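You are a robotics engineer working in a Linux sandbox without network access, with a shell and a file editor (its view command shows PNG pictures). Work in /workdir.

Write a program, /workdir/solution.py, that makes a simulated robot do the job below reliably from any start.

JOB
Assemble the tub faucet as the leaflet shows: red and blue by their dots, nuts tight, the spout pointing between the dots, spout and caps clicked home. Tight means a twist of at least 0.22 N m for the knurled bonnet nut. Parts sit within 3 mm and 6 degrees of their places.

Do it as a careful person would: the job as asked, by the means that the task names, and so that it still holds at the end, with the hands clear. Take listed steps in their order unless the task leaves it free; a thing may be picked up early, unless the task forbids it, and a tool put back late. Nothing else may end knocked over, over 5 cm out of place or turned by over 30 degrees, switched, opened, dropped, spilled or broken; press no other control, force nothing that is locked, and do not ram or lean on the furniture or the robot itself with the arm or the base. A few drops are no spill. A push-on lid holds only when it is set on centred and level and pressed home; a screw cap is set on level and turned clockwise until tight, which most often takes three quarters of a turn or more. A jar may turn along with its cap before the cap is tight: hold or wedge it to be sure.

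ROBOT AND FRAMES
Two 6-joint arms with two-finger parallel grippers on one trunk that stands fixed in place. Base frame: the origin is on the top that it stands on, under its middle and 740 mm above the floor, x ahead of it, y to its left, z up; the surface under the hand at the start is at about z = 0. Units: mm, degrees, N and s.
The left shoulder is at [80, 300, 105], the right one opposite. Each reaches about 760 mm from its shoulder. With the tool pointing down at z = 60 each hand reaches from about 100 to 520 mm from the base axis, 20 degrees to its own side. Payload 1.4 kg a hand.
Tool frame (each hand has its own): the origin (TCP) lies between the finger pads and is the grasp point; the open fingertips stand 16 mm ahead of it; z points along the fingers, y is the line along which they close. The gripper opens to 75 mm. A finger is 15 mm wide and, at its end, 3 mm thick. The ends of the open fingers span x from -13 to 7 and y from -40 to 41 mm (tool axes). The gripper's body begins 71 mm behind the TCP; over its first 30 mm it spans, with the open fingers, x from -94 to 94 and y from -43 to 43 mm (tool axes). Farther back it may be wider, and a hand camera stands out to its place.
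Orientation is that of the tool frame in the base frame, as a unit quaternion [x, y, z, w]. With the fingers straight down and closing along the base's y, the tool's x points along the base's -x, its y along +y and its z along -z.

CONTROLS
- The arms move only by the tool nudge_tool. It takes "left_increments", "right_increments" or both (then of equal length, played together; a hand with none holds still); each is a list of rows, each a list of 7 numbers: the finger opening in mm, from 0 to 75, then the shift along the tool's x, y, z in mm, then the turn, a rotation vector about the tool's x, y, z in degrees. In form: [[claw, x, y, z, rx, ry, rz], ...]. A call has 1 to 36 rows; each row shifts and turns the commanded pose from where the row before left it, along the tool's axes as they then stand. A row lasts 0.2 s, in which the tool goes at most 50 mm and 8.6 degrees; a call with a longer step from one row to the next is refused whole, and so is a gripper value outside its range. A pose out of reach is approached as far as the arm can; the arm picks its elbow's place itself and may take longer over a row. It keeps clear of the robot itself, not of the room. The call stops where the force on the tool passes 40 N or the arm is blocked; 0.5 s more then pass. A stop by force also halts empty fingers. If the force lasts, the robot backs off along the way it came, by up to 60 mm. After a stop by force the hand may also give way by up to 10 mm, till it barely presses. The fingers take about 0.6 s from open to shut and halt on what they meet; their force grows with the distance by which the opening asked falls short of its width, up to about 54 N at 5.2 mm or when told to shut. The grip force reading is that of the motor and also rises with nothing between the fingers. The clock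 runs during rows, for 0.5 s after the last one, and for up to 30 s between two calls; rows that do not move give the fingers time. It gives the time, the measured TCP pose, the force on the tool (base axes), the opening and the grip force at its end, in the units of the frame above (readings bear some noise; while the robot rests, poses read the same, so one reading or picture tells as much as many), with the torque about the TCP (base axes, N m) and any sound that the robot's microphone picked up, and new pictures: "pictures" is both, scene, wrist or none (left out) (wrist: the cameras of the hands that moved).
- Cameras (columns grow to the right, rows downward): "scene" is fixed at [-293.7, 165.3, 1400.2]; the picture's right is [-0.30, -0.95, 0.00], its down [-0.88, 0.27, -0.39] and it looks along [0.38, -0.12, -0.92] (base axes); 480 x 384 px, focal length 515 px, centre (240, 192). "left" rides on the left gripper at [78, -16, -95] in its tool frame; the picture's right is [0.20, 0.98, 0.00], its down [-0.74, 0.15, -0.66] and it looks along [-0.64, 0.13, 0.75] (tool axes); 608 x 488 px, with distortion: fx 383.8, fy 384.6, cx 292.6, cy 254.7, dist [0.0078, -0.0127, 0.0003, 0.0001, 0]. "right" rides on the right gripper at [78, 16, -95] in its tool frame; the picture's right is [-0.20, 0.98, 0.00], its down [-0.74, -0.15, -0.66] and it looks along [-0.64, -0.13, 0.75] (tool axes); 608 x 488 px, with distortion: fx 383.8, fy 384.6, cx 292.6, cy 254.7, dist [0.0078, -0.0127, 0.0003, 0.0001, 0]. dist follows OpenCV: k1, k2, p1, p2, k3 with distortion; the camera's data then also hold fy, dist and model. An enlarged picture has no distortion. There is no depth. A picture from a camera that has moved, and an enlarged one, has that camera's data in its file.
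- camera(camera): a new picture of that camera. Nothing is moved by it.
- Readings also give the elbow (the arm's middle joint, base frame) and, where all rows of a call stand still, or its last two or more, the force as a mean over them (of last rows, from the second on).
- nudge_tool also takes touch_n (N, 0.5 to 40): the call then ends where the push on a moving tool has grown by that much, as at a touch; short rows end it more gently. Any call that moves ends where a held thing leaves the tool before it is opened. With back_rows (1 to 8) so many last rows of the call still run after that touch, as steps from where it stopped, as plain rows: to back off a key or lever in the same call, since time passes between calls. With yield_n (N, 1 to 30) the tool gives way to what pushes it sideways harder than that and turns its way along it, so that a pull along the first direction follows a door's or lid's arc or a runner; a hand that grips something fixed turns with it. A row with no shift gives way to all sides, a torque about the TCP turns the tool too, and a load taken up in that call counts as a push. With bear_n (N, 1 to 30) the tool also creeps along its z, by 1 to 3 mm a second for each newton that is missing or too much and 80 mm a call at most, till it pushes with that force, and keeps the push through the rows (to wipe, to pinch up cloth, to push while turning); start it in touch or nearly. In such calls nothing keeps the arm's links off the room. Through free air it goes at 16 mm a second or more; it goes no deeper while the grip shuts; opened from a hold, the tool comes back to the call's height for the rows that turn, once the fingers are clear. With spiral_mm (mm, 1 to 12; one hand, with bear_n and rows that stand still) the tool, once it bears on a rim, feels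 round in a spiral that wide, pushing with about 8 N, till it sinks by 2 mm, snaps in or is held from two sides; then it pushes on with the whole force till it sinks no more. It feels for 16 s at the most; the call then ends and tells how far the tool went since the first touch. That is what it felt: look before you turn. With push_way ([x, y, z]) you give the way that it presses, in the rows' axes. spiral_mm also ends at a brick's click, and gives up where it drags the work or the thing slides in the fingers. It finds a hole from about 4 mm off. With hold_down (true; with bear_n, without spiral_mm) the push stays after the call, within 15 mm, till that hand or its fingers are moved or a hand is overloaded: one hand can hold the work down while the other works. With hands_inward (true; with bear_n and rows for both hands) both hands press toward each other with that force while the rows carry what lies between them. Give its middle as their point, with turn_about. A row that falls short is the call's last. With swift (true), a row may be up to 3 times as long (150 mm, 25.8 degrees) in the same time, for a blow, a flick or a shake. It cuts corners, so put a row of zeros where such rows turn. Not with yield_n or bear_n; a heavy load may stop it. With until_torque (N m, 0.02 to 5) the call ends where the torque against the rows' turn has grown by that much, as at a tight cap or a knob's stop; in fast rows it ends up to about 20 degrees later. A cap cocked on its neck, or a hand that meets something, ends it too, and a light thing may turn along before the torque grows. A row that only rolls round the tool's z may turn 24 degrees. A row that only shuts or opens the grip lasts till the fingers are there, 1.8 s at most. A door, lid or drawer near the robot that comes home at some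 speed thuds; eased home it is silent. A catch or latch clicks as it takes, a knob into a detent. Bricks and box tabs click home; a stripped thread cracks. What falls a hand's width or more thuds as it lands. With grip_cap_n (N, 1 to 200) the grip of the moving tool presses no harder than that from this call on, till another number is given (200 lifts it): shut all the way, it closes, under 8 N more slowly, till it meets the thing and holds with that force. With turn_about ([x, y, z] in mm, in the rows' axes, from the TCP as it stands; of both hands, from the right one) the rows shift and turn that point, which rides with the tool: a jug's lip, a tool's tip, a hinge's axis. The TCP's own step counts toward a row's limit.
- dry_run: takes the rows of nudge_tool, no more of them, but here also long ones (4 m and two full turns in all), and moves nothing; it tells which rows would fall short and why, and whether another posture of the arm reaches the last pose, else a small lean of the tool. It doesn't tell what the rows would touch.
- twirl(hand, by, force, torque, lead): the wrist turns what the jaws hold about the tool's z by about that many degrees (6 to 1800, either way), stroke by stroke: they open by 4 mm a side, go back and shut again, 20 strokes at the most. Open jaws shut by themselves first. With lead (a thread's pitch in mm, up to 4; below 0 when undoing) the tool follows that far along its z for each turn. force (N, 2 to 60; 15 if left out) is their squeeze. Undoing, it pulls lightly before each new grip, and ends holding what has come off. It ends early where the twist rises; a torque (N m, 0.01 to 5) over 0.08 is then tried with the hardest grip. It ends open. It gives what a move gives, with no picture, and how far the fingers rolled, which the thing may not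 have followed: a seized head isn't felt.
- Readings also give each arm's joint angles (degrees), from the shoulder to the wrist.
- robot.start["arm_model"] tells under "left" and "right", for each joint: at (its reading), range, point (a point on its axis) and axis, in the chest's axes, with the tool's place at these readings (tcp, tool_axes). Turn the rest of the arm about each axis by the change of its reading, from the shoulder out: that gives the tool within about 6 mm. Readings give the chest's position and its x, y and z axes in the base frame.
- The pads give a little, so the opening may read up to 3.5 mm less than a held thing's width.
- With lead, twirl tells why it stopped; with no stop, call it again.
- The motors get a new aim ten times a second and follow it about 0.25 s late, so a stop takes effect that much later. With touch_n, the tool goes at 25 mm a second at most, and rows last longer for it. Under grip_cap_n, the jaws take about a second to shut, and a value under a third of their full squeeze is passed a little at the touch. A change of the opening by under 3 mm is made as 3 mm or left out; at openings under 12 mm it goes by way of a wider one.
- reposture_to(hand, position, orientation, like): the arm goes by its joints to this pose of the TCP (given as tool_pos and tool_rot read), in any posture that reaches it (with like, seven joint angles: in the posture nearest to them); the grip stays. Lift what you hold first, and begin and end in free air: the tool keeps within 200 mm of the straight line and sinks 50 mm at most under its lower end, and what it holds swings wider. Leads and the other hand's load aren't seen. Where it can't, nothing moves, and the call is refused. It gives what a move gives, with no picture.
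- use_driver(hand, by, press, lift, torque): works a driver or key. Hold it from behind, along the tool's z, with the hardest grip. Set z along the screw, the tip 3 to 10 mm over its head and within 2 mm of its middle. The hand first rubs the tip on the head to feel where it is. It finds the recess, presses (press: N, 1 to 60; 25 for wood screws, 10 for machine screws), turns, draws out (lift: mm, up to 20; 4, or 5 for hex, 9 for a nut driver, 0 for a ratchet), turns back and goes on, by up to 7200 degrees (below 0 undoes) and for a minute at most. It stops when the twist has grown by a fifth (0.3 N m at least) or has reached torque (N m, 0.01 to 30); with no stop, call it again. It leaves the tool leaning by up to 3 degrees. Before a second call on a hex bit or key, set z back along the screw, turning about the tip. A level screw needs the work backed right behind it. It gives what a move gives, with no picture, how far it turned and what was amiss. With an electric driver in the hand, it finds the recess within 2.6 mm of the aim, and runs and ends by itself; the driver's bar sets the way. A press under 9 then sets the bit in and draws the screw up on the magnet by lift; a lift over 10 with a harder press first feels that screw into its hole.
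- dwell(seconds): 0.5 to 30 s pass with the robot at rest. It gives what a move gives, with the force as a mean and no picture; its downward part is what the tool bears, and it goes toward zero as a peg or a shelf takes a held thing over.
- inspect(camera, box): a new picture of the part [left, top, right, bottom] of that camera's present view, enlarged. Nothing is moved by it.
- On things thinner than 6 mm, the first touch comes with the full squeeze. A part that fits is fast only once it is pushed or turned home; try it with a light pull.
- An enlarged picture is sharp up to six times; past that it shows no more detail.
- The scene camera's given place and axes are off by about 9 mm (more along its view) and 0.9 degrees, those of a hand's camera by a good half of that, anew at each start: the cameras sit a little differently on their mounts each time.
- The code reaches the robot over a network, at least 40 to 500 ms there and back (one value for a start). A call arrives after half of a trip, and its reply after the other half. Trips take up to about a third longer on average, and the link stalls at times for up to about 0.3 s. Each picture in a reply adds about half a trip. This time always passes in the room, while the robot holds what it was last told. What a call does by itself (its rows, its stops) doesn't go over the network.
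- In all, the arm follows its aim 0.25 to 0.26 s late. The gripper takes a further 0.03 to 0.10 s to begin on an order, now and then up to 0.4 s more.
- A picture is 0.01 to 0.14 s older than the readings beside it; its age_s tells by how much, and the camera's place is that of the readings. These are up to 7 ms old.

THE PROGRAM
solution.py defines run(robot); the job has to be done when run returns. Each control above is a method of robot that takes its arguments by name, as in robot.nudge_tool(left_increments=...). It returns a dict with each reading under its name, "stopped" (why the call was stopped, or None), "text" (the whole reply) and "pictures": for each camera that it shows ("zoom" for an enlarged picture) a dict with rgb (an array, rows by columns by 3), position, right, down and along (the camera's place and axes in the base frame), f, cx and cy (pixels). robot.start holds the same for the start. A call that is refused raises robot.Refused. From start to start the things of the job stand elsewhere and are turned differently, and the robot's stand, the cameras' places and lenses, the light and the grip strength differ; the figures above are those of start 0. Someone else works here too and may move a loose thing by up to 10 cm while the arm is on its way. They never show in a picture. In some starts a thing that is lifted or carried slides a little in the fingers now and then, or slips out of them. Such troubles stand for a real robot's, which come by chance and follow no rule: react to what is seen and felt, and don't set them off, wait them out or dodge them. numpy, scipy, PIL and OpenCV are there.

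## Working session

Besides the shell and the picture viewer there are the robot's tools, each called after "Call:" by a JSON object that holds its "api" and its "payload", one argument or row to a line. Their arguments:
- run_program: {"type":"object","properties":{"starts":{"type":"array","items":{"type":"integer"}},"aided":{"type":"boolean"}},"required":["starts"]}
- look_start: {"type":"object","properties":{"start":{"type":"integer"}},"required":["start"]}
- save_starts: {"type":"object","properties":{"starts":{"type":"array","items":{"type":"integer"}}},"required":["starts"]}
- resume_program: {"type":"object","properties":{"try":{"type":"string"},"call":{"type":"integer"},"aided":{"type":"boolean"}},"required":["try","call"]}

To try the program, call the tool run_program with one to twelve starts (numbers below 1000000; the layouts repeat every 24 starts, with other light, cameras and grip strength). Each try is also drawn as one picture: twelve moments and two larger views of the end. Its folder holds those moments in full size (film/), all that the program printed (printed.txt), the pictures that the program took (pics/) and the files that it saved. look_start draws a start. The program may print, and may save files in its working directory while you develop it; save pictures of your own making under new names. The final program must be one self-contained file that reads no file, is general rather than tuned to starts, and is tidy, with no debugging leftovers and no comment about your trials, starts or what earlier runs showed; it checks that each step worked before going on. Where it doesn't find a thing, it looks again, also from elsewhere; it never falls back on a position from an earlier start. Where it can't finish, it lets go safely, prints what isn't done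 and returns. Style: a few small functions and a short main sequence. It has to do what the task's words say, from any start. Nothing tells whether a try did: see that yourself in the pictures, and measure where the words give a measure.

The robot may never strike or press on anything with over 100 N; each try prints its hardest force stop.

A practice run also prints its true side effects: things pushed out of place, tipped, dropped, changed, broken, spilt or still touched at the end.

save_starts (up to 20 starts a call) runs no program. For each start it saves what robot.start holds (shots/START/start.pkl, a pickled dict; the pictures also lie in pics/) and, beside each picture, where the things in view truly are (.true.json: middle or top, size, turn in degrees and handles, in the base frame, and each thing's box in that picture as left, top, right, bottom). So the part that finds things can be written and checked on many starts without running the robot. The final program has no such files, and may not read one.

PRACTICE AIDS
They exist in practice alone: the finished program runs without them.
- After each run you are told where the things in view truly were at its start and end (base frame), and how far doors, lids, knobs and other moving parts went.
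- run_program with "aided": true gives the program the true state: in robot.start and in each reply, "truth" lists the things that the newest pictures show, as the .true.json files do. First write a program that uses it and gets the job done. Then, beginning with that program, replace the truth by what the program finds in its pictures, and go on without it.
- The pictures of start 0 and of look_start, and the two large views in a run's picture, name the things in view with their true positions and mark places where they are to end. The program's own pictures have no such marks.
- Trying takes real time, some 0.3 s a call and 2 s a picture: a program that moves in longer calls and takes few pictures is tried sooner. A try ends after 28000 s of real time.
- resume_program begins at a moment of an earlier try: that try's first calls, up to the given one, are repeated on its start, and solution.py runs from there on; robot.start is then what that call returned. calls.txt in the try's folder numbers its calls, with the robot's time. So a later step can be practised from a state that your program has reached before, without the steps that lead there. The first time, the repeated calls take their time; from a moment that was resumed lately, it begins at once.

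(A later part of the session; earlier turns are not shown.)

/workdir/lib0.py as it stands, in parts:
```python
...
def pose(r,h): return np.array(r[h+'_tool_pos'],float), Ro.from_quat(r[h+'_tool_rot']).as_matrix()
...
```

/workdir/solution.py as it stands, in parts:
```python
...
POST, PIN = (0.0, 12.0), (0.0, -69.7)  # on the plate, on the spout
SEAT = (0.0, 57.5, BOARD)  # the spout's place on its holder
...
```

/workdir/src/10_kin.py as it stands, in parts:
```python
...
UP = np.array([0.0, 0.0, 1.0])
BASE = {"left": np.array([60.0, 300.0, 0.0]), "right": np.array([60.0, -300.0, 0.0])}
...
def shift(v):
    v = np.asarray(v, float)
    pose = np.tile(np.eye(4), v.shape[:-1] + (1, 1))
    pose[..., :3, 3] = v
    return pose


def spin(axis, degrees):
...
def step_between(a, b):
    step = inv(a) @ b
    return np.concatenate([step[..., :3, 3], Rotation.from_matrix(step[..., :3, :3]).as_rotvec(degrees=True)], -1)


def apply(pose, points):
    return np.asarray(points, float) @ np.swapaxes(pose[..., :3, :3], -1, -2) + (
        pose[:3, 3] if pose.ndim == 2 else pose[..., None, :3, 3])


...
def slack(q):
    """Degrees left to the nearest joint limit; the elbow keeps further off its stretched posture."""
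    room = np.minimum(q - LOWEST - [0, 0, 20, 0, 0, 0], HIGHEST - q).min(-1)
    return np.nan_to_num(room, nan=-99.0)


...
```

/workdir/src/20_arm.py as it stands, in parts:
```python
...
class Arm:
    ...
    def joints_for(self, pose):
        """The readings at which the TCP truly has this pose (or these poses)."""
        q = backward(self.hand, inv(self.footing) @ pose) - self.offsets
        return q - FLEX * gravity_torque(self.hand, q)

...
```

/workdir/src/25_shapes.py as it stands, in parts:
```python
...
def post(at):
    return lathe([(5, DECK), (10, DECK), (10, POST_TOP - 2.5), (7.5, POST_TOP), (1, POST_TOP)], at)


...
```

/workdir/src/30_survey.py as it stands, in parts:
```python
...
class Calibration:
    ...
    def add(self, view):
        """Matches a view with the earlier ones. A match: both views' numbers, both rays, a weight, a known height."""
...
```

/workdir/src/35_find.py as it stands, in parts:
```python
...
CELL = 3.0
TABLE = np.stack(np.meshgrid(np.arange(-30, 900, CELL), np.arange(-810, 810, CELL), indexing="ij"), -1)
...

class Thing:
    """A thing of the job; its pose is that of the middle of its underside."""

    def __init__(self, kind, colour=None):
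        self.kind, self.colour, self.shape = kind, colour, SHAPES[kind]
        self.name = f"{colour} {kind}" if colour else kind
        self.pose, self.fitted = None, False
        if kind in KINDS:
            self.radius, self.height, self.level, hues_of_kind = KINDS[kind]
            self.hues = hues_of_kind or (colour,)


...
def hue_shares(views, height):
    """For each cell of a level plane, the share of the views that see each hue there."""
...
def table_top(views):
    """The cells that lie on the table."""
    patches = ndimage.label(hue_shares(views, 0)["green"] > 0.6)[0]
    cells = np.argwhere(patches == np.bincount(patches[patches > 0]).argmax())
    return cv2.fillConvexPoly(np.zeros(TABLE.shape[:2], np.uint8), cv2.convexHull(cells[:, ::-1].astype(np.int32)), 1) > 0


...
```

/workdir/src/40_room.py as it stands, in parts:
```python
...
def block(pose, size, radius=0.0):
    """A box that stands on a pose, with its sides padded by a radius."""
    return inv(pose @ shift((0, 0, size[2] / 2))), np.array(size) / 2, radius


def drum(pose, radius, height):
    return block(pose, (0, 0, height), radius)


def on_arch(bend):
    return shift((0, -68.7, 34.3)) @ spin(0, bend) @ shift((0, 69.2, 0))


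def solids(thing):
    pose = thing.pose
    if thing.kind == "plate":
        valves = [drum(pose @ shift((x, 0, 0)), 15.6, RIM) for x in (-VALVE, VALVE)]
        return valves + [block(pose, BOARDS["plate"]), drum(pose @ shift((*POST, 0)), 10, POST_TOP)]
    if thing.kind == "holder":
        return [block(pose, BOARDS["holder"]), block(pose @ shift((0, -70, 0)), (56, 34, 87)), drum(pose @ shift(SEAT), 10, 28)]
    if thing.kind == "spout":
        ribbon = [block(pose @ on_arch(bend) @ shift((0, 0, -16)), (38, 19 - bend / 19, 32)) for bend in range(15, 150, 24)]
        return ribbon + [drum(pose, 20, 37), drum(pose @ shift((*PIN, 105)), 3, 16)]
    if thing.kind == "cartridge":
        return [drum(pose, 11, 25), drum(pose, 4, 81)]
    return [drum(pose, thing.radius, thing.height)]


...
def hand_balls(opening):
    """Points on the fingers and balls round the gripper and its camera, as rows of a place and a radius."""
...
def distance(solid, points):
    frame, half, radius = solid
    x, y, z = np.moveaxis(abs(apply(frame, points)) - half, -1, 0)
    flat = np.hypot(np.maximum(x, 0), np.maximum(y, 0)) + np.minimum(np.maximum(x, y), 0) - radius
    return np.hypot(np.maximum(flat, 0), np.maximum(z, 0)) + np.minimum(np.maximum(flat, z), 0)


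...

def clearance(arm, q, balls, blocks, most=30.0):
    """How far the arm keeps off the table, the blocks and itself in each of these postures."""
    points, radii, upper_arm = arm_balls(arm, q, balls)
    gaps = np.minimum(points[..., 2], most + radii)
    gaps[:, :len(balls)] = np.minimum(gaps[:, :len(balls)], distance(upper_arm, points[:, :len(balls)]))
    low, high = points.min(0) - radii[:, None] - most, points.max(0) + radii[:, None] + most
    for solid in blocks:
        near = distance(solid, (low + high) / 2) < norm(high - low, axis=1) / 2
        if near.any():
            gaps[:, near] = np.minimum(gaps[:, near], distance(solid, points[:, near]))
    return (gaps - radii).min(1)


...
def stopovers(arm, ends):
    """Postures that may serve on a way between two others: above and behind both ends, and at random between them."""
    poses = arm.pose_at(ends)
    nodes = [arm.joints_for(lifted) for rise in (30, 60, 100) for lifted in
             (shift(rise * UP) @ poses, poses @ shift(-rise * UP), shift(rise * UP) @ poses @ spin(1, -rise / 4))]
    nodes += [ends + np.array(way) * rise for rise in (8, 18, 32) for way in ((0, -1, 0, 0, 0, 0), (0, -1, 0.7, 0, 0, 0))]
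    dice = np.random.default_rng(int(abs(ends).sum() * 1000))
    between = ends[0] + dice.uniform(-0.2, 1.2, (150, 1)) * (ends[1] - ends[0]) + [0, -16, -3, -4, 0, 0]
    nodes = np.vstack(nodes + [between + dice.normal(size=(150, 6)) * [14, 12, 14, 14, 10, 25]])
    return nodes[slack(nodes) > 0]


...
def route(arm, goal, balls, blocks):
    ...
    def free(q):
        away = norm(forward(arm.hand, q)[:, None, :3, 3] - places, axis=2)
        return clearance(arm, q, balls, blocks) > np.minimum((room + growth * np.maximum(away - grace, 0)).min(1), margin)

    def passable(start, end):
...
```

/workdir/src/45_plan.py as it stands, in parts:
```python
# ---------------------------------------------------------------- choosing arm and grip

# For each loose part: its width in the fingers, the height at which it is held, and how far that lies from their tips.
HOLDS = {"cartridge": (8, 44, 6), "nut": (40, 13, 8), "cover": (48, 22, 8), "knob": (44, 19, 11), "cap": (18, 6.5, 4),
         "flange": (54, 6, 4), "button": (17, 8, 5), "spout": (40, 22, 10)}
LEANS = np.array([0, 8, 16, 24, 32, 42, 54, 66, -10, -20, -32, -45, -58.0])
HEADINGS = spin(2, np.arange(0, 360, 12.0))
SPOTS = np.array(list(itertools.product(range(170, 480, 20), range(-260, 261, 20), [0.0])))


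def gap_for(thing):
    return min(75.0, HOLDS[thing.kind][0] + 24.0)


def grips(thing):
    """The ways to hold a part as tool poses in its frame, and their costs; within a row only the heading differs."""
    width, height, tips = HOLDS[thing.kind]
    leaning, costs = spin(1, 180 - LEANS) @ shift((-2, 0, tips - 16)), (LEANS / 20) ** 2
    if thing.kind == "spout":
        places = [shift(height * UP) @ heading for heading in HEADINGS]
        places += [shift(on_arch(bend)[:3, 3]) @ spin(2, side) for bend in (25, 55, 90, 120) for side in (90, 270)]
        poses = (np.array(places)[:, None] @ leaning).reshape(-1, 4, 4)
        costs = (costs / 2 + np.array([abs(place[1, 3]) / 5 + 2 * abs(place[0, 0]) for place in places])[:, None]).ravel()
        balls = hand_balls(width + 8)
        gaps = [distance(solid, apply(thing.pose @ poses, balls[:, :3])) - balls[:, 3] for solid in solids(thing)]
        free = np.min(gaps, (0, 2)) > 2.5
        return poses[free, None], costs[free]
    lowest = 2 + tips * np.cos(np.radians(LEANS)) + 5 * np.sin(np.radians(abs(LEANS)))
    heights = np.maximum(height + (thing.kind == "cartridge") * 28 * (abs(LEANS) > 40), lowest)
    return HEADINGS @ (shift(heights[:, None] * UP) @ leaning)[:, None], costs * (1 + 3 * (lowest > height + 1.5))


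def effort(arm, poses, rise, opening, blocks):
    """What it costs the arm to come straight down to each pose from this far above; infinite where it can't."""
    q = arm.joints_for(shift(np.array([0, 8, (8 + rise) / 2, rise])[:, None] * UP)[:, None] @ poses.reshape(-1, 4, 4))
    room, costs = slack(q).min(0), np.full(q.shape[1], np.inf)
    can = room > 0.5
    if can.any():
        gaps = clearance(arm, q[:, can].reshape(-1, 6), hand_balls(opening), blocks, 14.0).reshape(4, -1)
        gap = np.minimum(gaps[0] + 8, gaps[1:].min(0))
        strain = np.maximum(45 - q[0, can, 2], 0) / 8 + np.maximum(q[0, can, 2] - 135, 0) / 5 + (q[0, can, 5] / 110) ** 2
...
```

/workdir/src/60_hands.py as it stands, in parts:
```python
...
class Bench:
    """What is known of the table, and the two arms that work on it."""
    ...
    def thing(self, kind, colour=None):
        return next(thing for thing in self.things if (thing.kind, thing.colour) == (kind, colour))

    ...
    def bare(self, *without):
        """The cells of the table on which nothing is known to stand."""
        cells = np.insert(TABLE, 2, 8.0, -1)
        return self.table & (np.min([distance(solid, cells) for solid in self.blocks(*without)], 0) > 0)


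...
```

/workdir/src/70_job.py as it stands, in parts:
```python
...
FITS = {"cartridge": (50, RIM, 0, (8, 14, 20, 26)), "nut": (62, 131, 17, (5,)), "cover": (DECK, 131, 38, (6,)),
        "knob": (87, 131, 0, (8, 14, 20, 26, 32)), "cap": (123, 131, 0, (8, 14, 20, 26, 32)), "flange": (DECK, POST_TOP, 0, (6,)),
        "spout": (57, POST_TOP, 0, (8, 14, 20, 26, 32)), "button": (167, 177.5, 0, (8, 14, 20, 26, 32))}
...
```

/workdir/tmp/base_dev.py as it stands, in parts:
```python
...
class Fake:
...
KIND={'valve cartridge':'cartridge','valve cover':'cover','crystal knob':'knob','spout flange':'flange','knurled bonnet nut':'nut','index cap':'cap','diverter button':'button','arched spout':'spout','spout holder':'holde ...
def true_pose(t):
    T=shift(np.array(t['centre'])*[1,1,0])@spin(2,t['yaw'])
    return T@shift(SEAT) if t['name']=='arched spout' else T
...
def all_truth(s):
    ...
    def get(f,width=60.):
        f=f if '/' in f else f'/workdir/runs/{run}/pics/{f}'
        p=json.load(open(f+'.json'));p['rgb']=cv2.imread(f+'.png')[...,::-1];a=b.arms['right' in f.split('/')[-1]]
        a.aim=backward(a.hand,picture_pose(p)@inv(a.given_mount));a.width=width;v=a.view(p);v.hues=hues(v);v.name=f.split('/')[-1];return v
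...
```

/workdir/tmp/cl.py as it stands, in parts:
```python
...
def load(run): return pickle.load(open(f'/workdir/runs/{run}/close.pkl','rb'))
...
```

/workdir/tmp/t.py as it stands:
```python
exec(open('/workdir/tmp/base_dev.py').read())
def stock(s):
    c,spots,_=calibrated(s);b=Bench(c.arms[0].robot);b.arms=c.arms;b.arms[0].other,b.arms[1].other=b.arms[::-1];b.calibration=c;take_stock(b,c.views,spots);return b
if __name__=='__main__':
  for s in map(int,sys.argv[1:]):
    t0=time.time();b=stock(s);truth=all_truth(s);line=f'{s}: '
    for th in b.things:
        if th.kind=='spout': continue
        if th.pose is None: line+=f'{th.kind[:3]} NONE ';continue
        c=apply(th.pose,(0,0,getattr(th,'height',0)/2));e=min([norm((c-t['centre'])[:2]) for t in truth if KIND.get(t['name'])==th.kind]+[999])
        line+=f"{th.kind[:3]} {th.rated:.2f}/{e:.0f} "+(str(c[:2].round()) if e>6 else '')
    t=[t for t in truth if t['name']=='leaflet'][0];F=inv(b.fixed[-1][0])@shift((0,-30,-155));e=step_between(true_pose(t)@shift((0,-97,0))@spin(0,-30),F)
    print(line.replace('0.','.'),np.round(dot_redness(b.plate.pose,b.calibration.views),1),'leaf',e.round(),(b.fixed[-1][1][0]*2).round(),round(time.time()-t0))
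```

```bash
cd /workdir && cat > tmp/e1.py <<'E'
import sys;sys.path.insert(0,'/workdir/tmp');from ed import *
f='src/35_find.py'
sub(f,'''    patches = ndimage.label(hue_shares(views, 0)["green"] > 0.6)[0]
    cells = np.argwhere(patches == np.bincount(patches[patches > 0]).argmax())
''','''    patches = ndimage.label(hue_shares(views, 0)["green"] > 0.6)[0]
    cells = np.argwhere(np.bincount(patches[patches > 0])[patches] > 3000)
''')
sub(f,'''        self.pose, self.fitted = None, False
''','''        self.pose, self.hold, self.last, self.rated, self.turned, self.done = None, None, None, 0.0, 0.0, False
''')
sub(f,'''class Thing:
    """A thing of the job; its pose is that of the middle of its underside."""
''','''class Thing:
    """A thing of the job. Its pose is that of the middle of its underside, and None while it is held or lost."""
''')
f='src/40_room.py'
sub(f,'def clearance(arm, q, balls, blocks, most=30.0):','def clearance(arm, q, balls, blocks, most=30.0, floor=0.0):')
sub(f,'np.minimum(points[..., 2], most + radii)','np.minimum(points[..., 2] - floor, most + radii)')
sub(f,'return nodes[slack(nodes) > 0]','return nodes[(slack(nodes) > 0) & (nodes[:, 2] < max(130, *ends[:, 2]))]')
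sub(f,'''        return clearance(arm, q, balls, blocks) > np.minimum((room + growth * np.maximum(away - grace, 0)).min(1), margin)
''','''        gaps = clearance(arm, q, balls, blocks, floor=np.clip(2 * growth * (away.min(1, keepdims=True) - 70), 0, 60))
        return gaps > np.minimum((room + growth * np.maximum(away - grace, 0)).min(1), margin)
''')
open('/workdir/src/45_plan.py','w').write('''# ---------------------------------------------------------------- choosing arm and grip

# For each loose part: its width in the fingers, the height at which it is held, and how far that lies from their tips.
HOLDS = {"cartridge": (8, 44, 6), "nut": (39, 13, 8), "cover": (50, 22, 8), "knob": (44, 19, 11), "cap": (17, 6.5, 4),
         "flange": (53, 6, 4), "button": (16, 8, 5), "spout": (38, 0, 11)}
LEANS = np.array([0, 8, 16, 24, 32, 42, 52, 60, 68, 76, 84, -10, -20, -32, -45, -58.0])
HEADINGS = spin(2, np.arange(0, 360, 12.0))
SPOTS = np.array(list(itertools.product(range(130, 520, 20), range(-440, 441, 20), [0.0])))


def gap_for(thing):
    return min(75.0, HOLDS[thing.kind][0] + 24.0)


def rise_over(thing):
    """How far the hand rises with a part that it has taken."""
    return {"cartridge": 60.0, "spout": 38.0}.get(thing.kind, 50.0)


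def grips(thing):
    """The ways to hold a part as tool poses in its frame, and their costs; within a row only the heading differs."""
    width, height, tips = HOLDS[thing.kind]
    costs = (LEANS / 20) ** 2
    if thing.kind == "spout":
        places = np.array([shift(on_arch(bend)[:3, 3]) @ spin(2, side) for bend in (12, 25, 40, 55, 70, 90, 110, 130) for side in (90, 270)])
        poses = (places[:, None] @ spin(1, 180 - LEANS) @ shift((0, 0, tips - 16))).reshape(-1, 4, 4)
        balls = hand_balls(width + 8)
        gaps = [distance(solid, apply(poses, balls[:, :3])) - balls[:, 3] for solid in spout_solids(np.eye(4))]
        free = np.min(gaps, (0, 2)) > 2.5
        return poses[free, None], np.tile(costs / 3, len(places))[free]
    leaning = spin(1, 180 - LEANS) @ shift((-2, 0, tips - 16))
    if thing.kind == "cartridge":
        rows = [(z, k) for z in (35, height, 58, 73) for k in range(len(LEANS)) if z == height or abs(LEANS[k]) > 40]
        return np.array([HEADINGS @ shift(z * UP) @ leaning[k] for z, k in rows]), np.array([costs[k] + abs(z - height) / 10 for z, k in rows])
    lowest = 2 + tips * np.cos(np.radians(LEANS)) + 5 * np.sin(np.radians(abs(LEANS)))
    return HEADINGS @ (shift(np.maximum(height, lowest)[:, None] * UP) @ leaning)[:, None], costs * (1 + 3 * (lowest > height + 1.5))


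def leverage(thing, poses):
    """What it costs to push a part home with these grips; the spout tips if it is pushed far from its post."""
    ahead = -apply(poses, [(0, 0, 5)])[..., 0, 1] * (thing.kind == "spout")
    return np.where(ahead < 55, (ahead / 14) ** 2, np.inf)


def backed_off(poses, rise, slant):
    """Tool poses that are raised, and with a slant also drawn back from where the tool points."""
    return shift(rise * (UP - slant * poses[..., :3, 2] * [1, 1, 0])) @ poses


def effort(arm, poses, rise, opening, blocks, slant=0.0):
    """What it costs the arm to come down to each pose from this far above; infinite where it can't."""
    q = arm.joints_for(np.array([backed_off(poses.reshape(-1, 4, 4), up, slant) for up in (0, 8, (8 + rise) / 2, rise)]))
    room, costs = slack(q).min(0), np.full(q.shape[1], np.inf)
    can = room > 0.5
    for barred in arm.barred:
        can &= abs((q - barred) * [1, 1, 1, 1, 1, 0.4]).max(-1).min(0) > 6
    if can.any():
        gaps = clearance(arm, q[:, can].reshape(-1, 6), hand_balls(opening), blocks, 14.0).reshape(4, -1)
        gap = np.minimum(gaps[0] + 8, gaps[1:].min(0))
        strain = np.maximum(45 - q[0, can, 2], 0) / 8 + np.maximum(q[0, can, 2] - 130, 0) / 4 + (q[0, can, 5] / 110) ** 2
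        costs[can] = np.maximum(10 - gap, 0) ** 2 / 3 + np.maximum(8 - room[can], 0) ** 2 / 8 + strain
        costs[np.flatnonzero(can)[(gaps[0] < 0.3) | (gap < 1.5)]] = np.inf
    return costs.reshape(poses.shape[:-2])


def rests(bench, thing, goal):
    """Where a part can be set down and taken anew: bare places for a round one, its post at any heading for the spout."""
    blocks = bench.blocks(thing)
    if thing.kind == "spout":
        poses, arch = goal @ HEADINGS, thing.shape[thing.shape[:, 2] > 45, :3][::20]
        return poses[np.min([distance(solid, apply(poses, arch)) for solid in blocks], (0, 2)) > 12]
    gap = np.min([distance(solid, SPOTS + z * UP) for solid in bench.blocks() for z in (5, 60)], 0)
    inland = ndimage.binary_erosion(bench.table, iterations=20)[tuple(((SPOTS[:, :2] - TABLE[0, 0]) // CELL).astype(int).T)]
    reaches = np.array([norm(SPOTS - base, axis=1) for base in BASE.values()])
    chosen = []
    for far, count in ((reaches.max(0) - 420, 6), (abs(reaches[0] - 290), 8), (abs(reaches[1] - 290), 10)):
        for k in np.argsort(np.maximum(far, 0) + 3 * np.maximum(85 - gap, 0)):
            if gap[k] > 45 and inland[k] and len(chosen) < count and all(norm(SPOTS[k] - spot) > 50 for spot in chosen):
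                chosen.append(SPOTS[k])
    return shift(np.reshape(chosen, (-1, 3)))


def choices(bench, thing, goal, rise):
    """The ways to bring a part to a goal, cheapest first: their cost, the arm, its grip, and a rest on the way or None."""
    (poses, costs), blocks, slant = grips(thing), bench.blocks(thing), float(thing.kind != "spout" and thing.pose[2, 3] < 30)

    def efforts(pose, lift, around, back):
        return np.array([effort(arm, pose @ poses, lift, gap_for(thing), around, back) for arm in bench.arms])

    taking = efforts(thing.pose, rise_over(thing), bench.blocks(), slant) + costs[:, None]
    last = efforts(goal, rise, blocks, 0).min(2) + leverage(thing, poses[:, 0])
    after, via = last, np.full(last.shape, None)
    if (taking.min(2) + last).min() > 12:
        for rest in rests(bench, thing, goal):
            there = efforts(rest, rise_over(thing), blocks, float(thing.kind != "spout")).min(2)
            relayed = there + (there + costs + last).min() + 7
            for cell in zip(*np.nonzero(relayed < after)):
                via[cell] = rest
            after = np.minimum(after, relayed)
    total = taking + after[..., None]
    cells = zip(*np.unravel_index(np.argsort(total, None)[:np.isfinite(total).sum()], total.shape))
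    return [(total[hand, row, k], bench.arms[hand], poses[row, k], via[hand, row]) for hand, row, k in cells]
''')
f='src/40_room.py'
sub(f,'''    if thing.kind == "spout":
        ribbon = [block(pose @ on_arch(bend) @ shift((0, 0, -16)), (38, 19 - bend / 19, 32)) for bend in range(15, 150, 24)]
        return ribbon + [drum(pose, 20, 37), drum(pose @ shift((*PIN, 105)), 3, 16)]
''','''    if thing.kind == "spout":
        return spout_solids(pose)
''')
sub(f,'def solids(thing):','''def spout_solids(pose):
    ribbon = [block(pose @ on_arch(bend) @ shift((0, 0, -16)), (38, 19 - bend / 19, 32)) for bend in range(15, 150, 24)]
    return ribbon + [drum(pose, 20, 37), drum(pose @ shift((*PIN, 105)), 3, 16)]


def solids(thing):''')
sub('src/60_hands.py','''        cells = np.insert(TABLE, 2, 8.0, -1)
        return self.table & (np.min([distance(solid, cells) for solid in self.blocks(*without)], 0) > 0)
''','''        cells, feet = np.insert(TABLE, 2, 8.0, -1), [drum(shift(place), 85, 20) for place in (*BASE.values(), (0, 0, 0))]
        return self.table & (np.min([distance(solid, cells) for solid in self.blocks(*without) + feet], 0) > 0)
''')
E
python3 tmp/e1.py; cat > tmp/pl.py <<'E'
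exec(open('/workdir/tmp/base_dev.py').read())
def bench_from(s):
    start=pickle.load(open(f'/workdir/shots/{s}/start.pkl','rb'));b=Bench(Fake(start));b.table=np.ones(TABLE.shape[:2],bool);b.valves={'red':-115,'blue':115}
    if s in(5,22,23,8):
        exec(open('/workdir/tmp/t.py').read().split('\n',1)[1].split('if __name__')[0],globals());f=stock(s);b.table=f.table
    for t in all_truth(s):
        k=KIND.get(t['name'])
        if k:
            th=[x for x in b.things if x.kind==k and x.pose is None][0];th.pose=true_pose(t)
            if t['tilt']>45: th.pose=min([x.pose for x in f.things if x.kind==k],key=lambda p:p[2,2])
        elif t['name']=='leaflet': b.fixed.append(block(true_pose(t)@shift((0,-97,0))@spin(0,-30)@shift((0,30,0)),(450,60,310)))
    if b.holder.pose is None: b.holder.pose=b.thing('spout').pose@inv(shift(SEAT))
    return b
if __name__=='__main__':
  for s in map(int,sys.argv[1:]):
    b=bench_from(s);line=f'{s}: ';t0=time.time()
    for t in b.parts:
        z,top=FITS[t.kind][:2];goal=b.plate.pose@shift((*((b.valves[t.colour],0) if t.colour else np.add(POST,PIN) if t.kind=='button' else POST),z))
        if t.pose is not None:
          line+=t.kind[:3]+' '
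          for leg in range(3):
            C=choices(b,t,goal,top-z+(9 if t.kind=='spout' else 16))
            if not C: line+='FAIL ';break
            c,a,g,spot=C[0];lean=np.degrees(np.arctan2(-g[2,0],-g[2,2]))
            line+=f"{a.hand[0]}{lean:.0f}({c:.0f})"+(f'[y{g[1,3]:.0f}]' if t.kind=='spout' else '')+(' ' if spot is None else f'>{step_between(goal,spot)[5]:.0f}>' if t.kind=='spout' else '>')
            if spot is None: break
            t.pose=spot
        t.pose=goal
    print(line,round(time.time()-t0))
E
(python3 tmp/pl.py 0 1 2 3 4 5 6 7 8 9 10 11 > tmp/o1 2>&1 &  python3 tmp/pl.py 12 13 14 15 16 17 18 19 20 21 22 23 > tmp/o2 2>&1; wait); cat tmp/o1 tmp/o2 | sed 's/  */ /g; s/\(nut\|cov\|kno\|cap\|car\|fla\) [lr]-\?[0-9]*([0-9]) //g'
```

```text
0: spo l8(10)[y-2]>-108>r8(3)[y-2] but l24(3) 4
1: spo l24(8)[y-8]>60>r16(0)[y0] but l24(2) 4
2: cov r0(7)>l8(0) spo l8(0)[y-2] 4
3: spo l24(1)[y-8] but r-32(4) 3
4: cap r32(11) spo l16(10)[y-7]>120>r32(3)[y2] but r42(4) 4
5: car l68(15) cap l32(11) spo l8(0)[y-2] but l-32(7) 5
6: spo l8(13)[y-2]>-108>l8(4)[y-0] but l-32(5) 3
7: spo l16(1)[y-7] but l24(3) 3
8: car FAIL spo FAIL but l24(1) 5
9: spo l8(0)[y-2] but l16(1) 2
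10: spo l8(1)[y-2] but l-20(3) 3
11: spo l8(1)[y-2] but l-32(7) 3
12: fla r16(8)>l0(0) spo l16(1)[y-7] 4
13: spo l24(1)[y-8] but l24(1) 3
14: spo l-20(6)[y1] 3
15: spo l24(1)[y-8] but l24(2) 3
16: spo l8(0)[y-2] but l24(2) 3
17: spo l16(1)[y-7] but l24(2) 3
18: spo l42(6)[y-32] but r16(1) 4
19: fla r32(10) spo l16(0)[y-7] but l16(1) 3
20: spo l52(7)[y-33] but r42(13) 4
21: spo l8(10)[y-2]>-108>l8(2)[y-0] but l16(10) 3
22: car FAIL cap r32(11) spo l8(0)[y-2] but l-20(5) 6
23: spo l76(13)[y-118]>-12>l16(1)[y-7] but l24(2) 3
```

```bash
cd /workdir && wc -l src/*.py dev.py exp_a.py exp_b.py
```

```text
   12 src/00_head.py
   96 src/10_kin.py
  173 src/20_arm.py
  134 src/25_shapes.py
  114 src/30_survey.py
  176 src/35_find.py
  137 src/40_room.py
  102 src/45_plan.py
   97 src/50_moves.py
  125 src/60_hands.py
   42 src/65_search.py
  140 src/70_job.py
   79 dev.py
   53 exp_a.py
   19 exp_b.py
 1499 total
```

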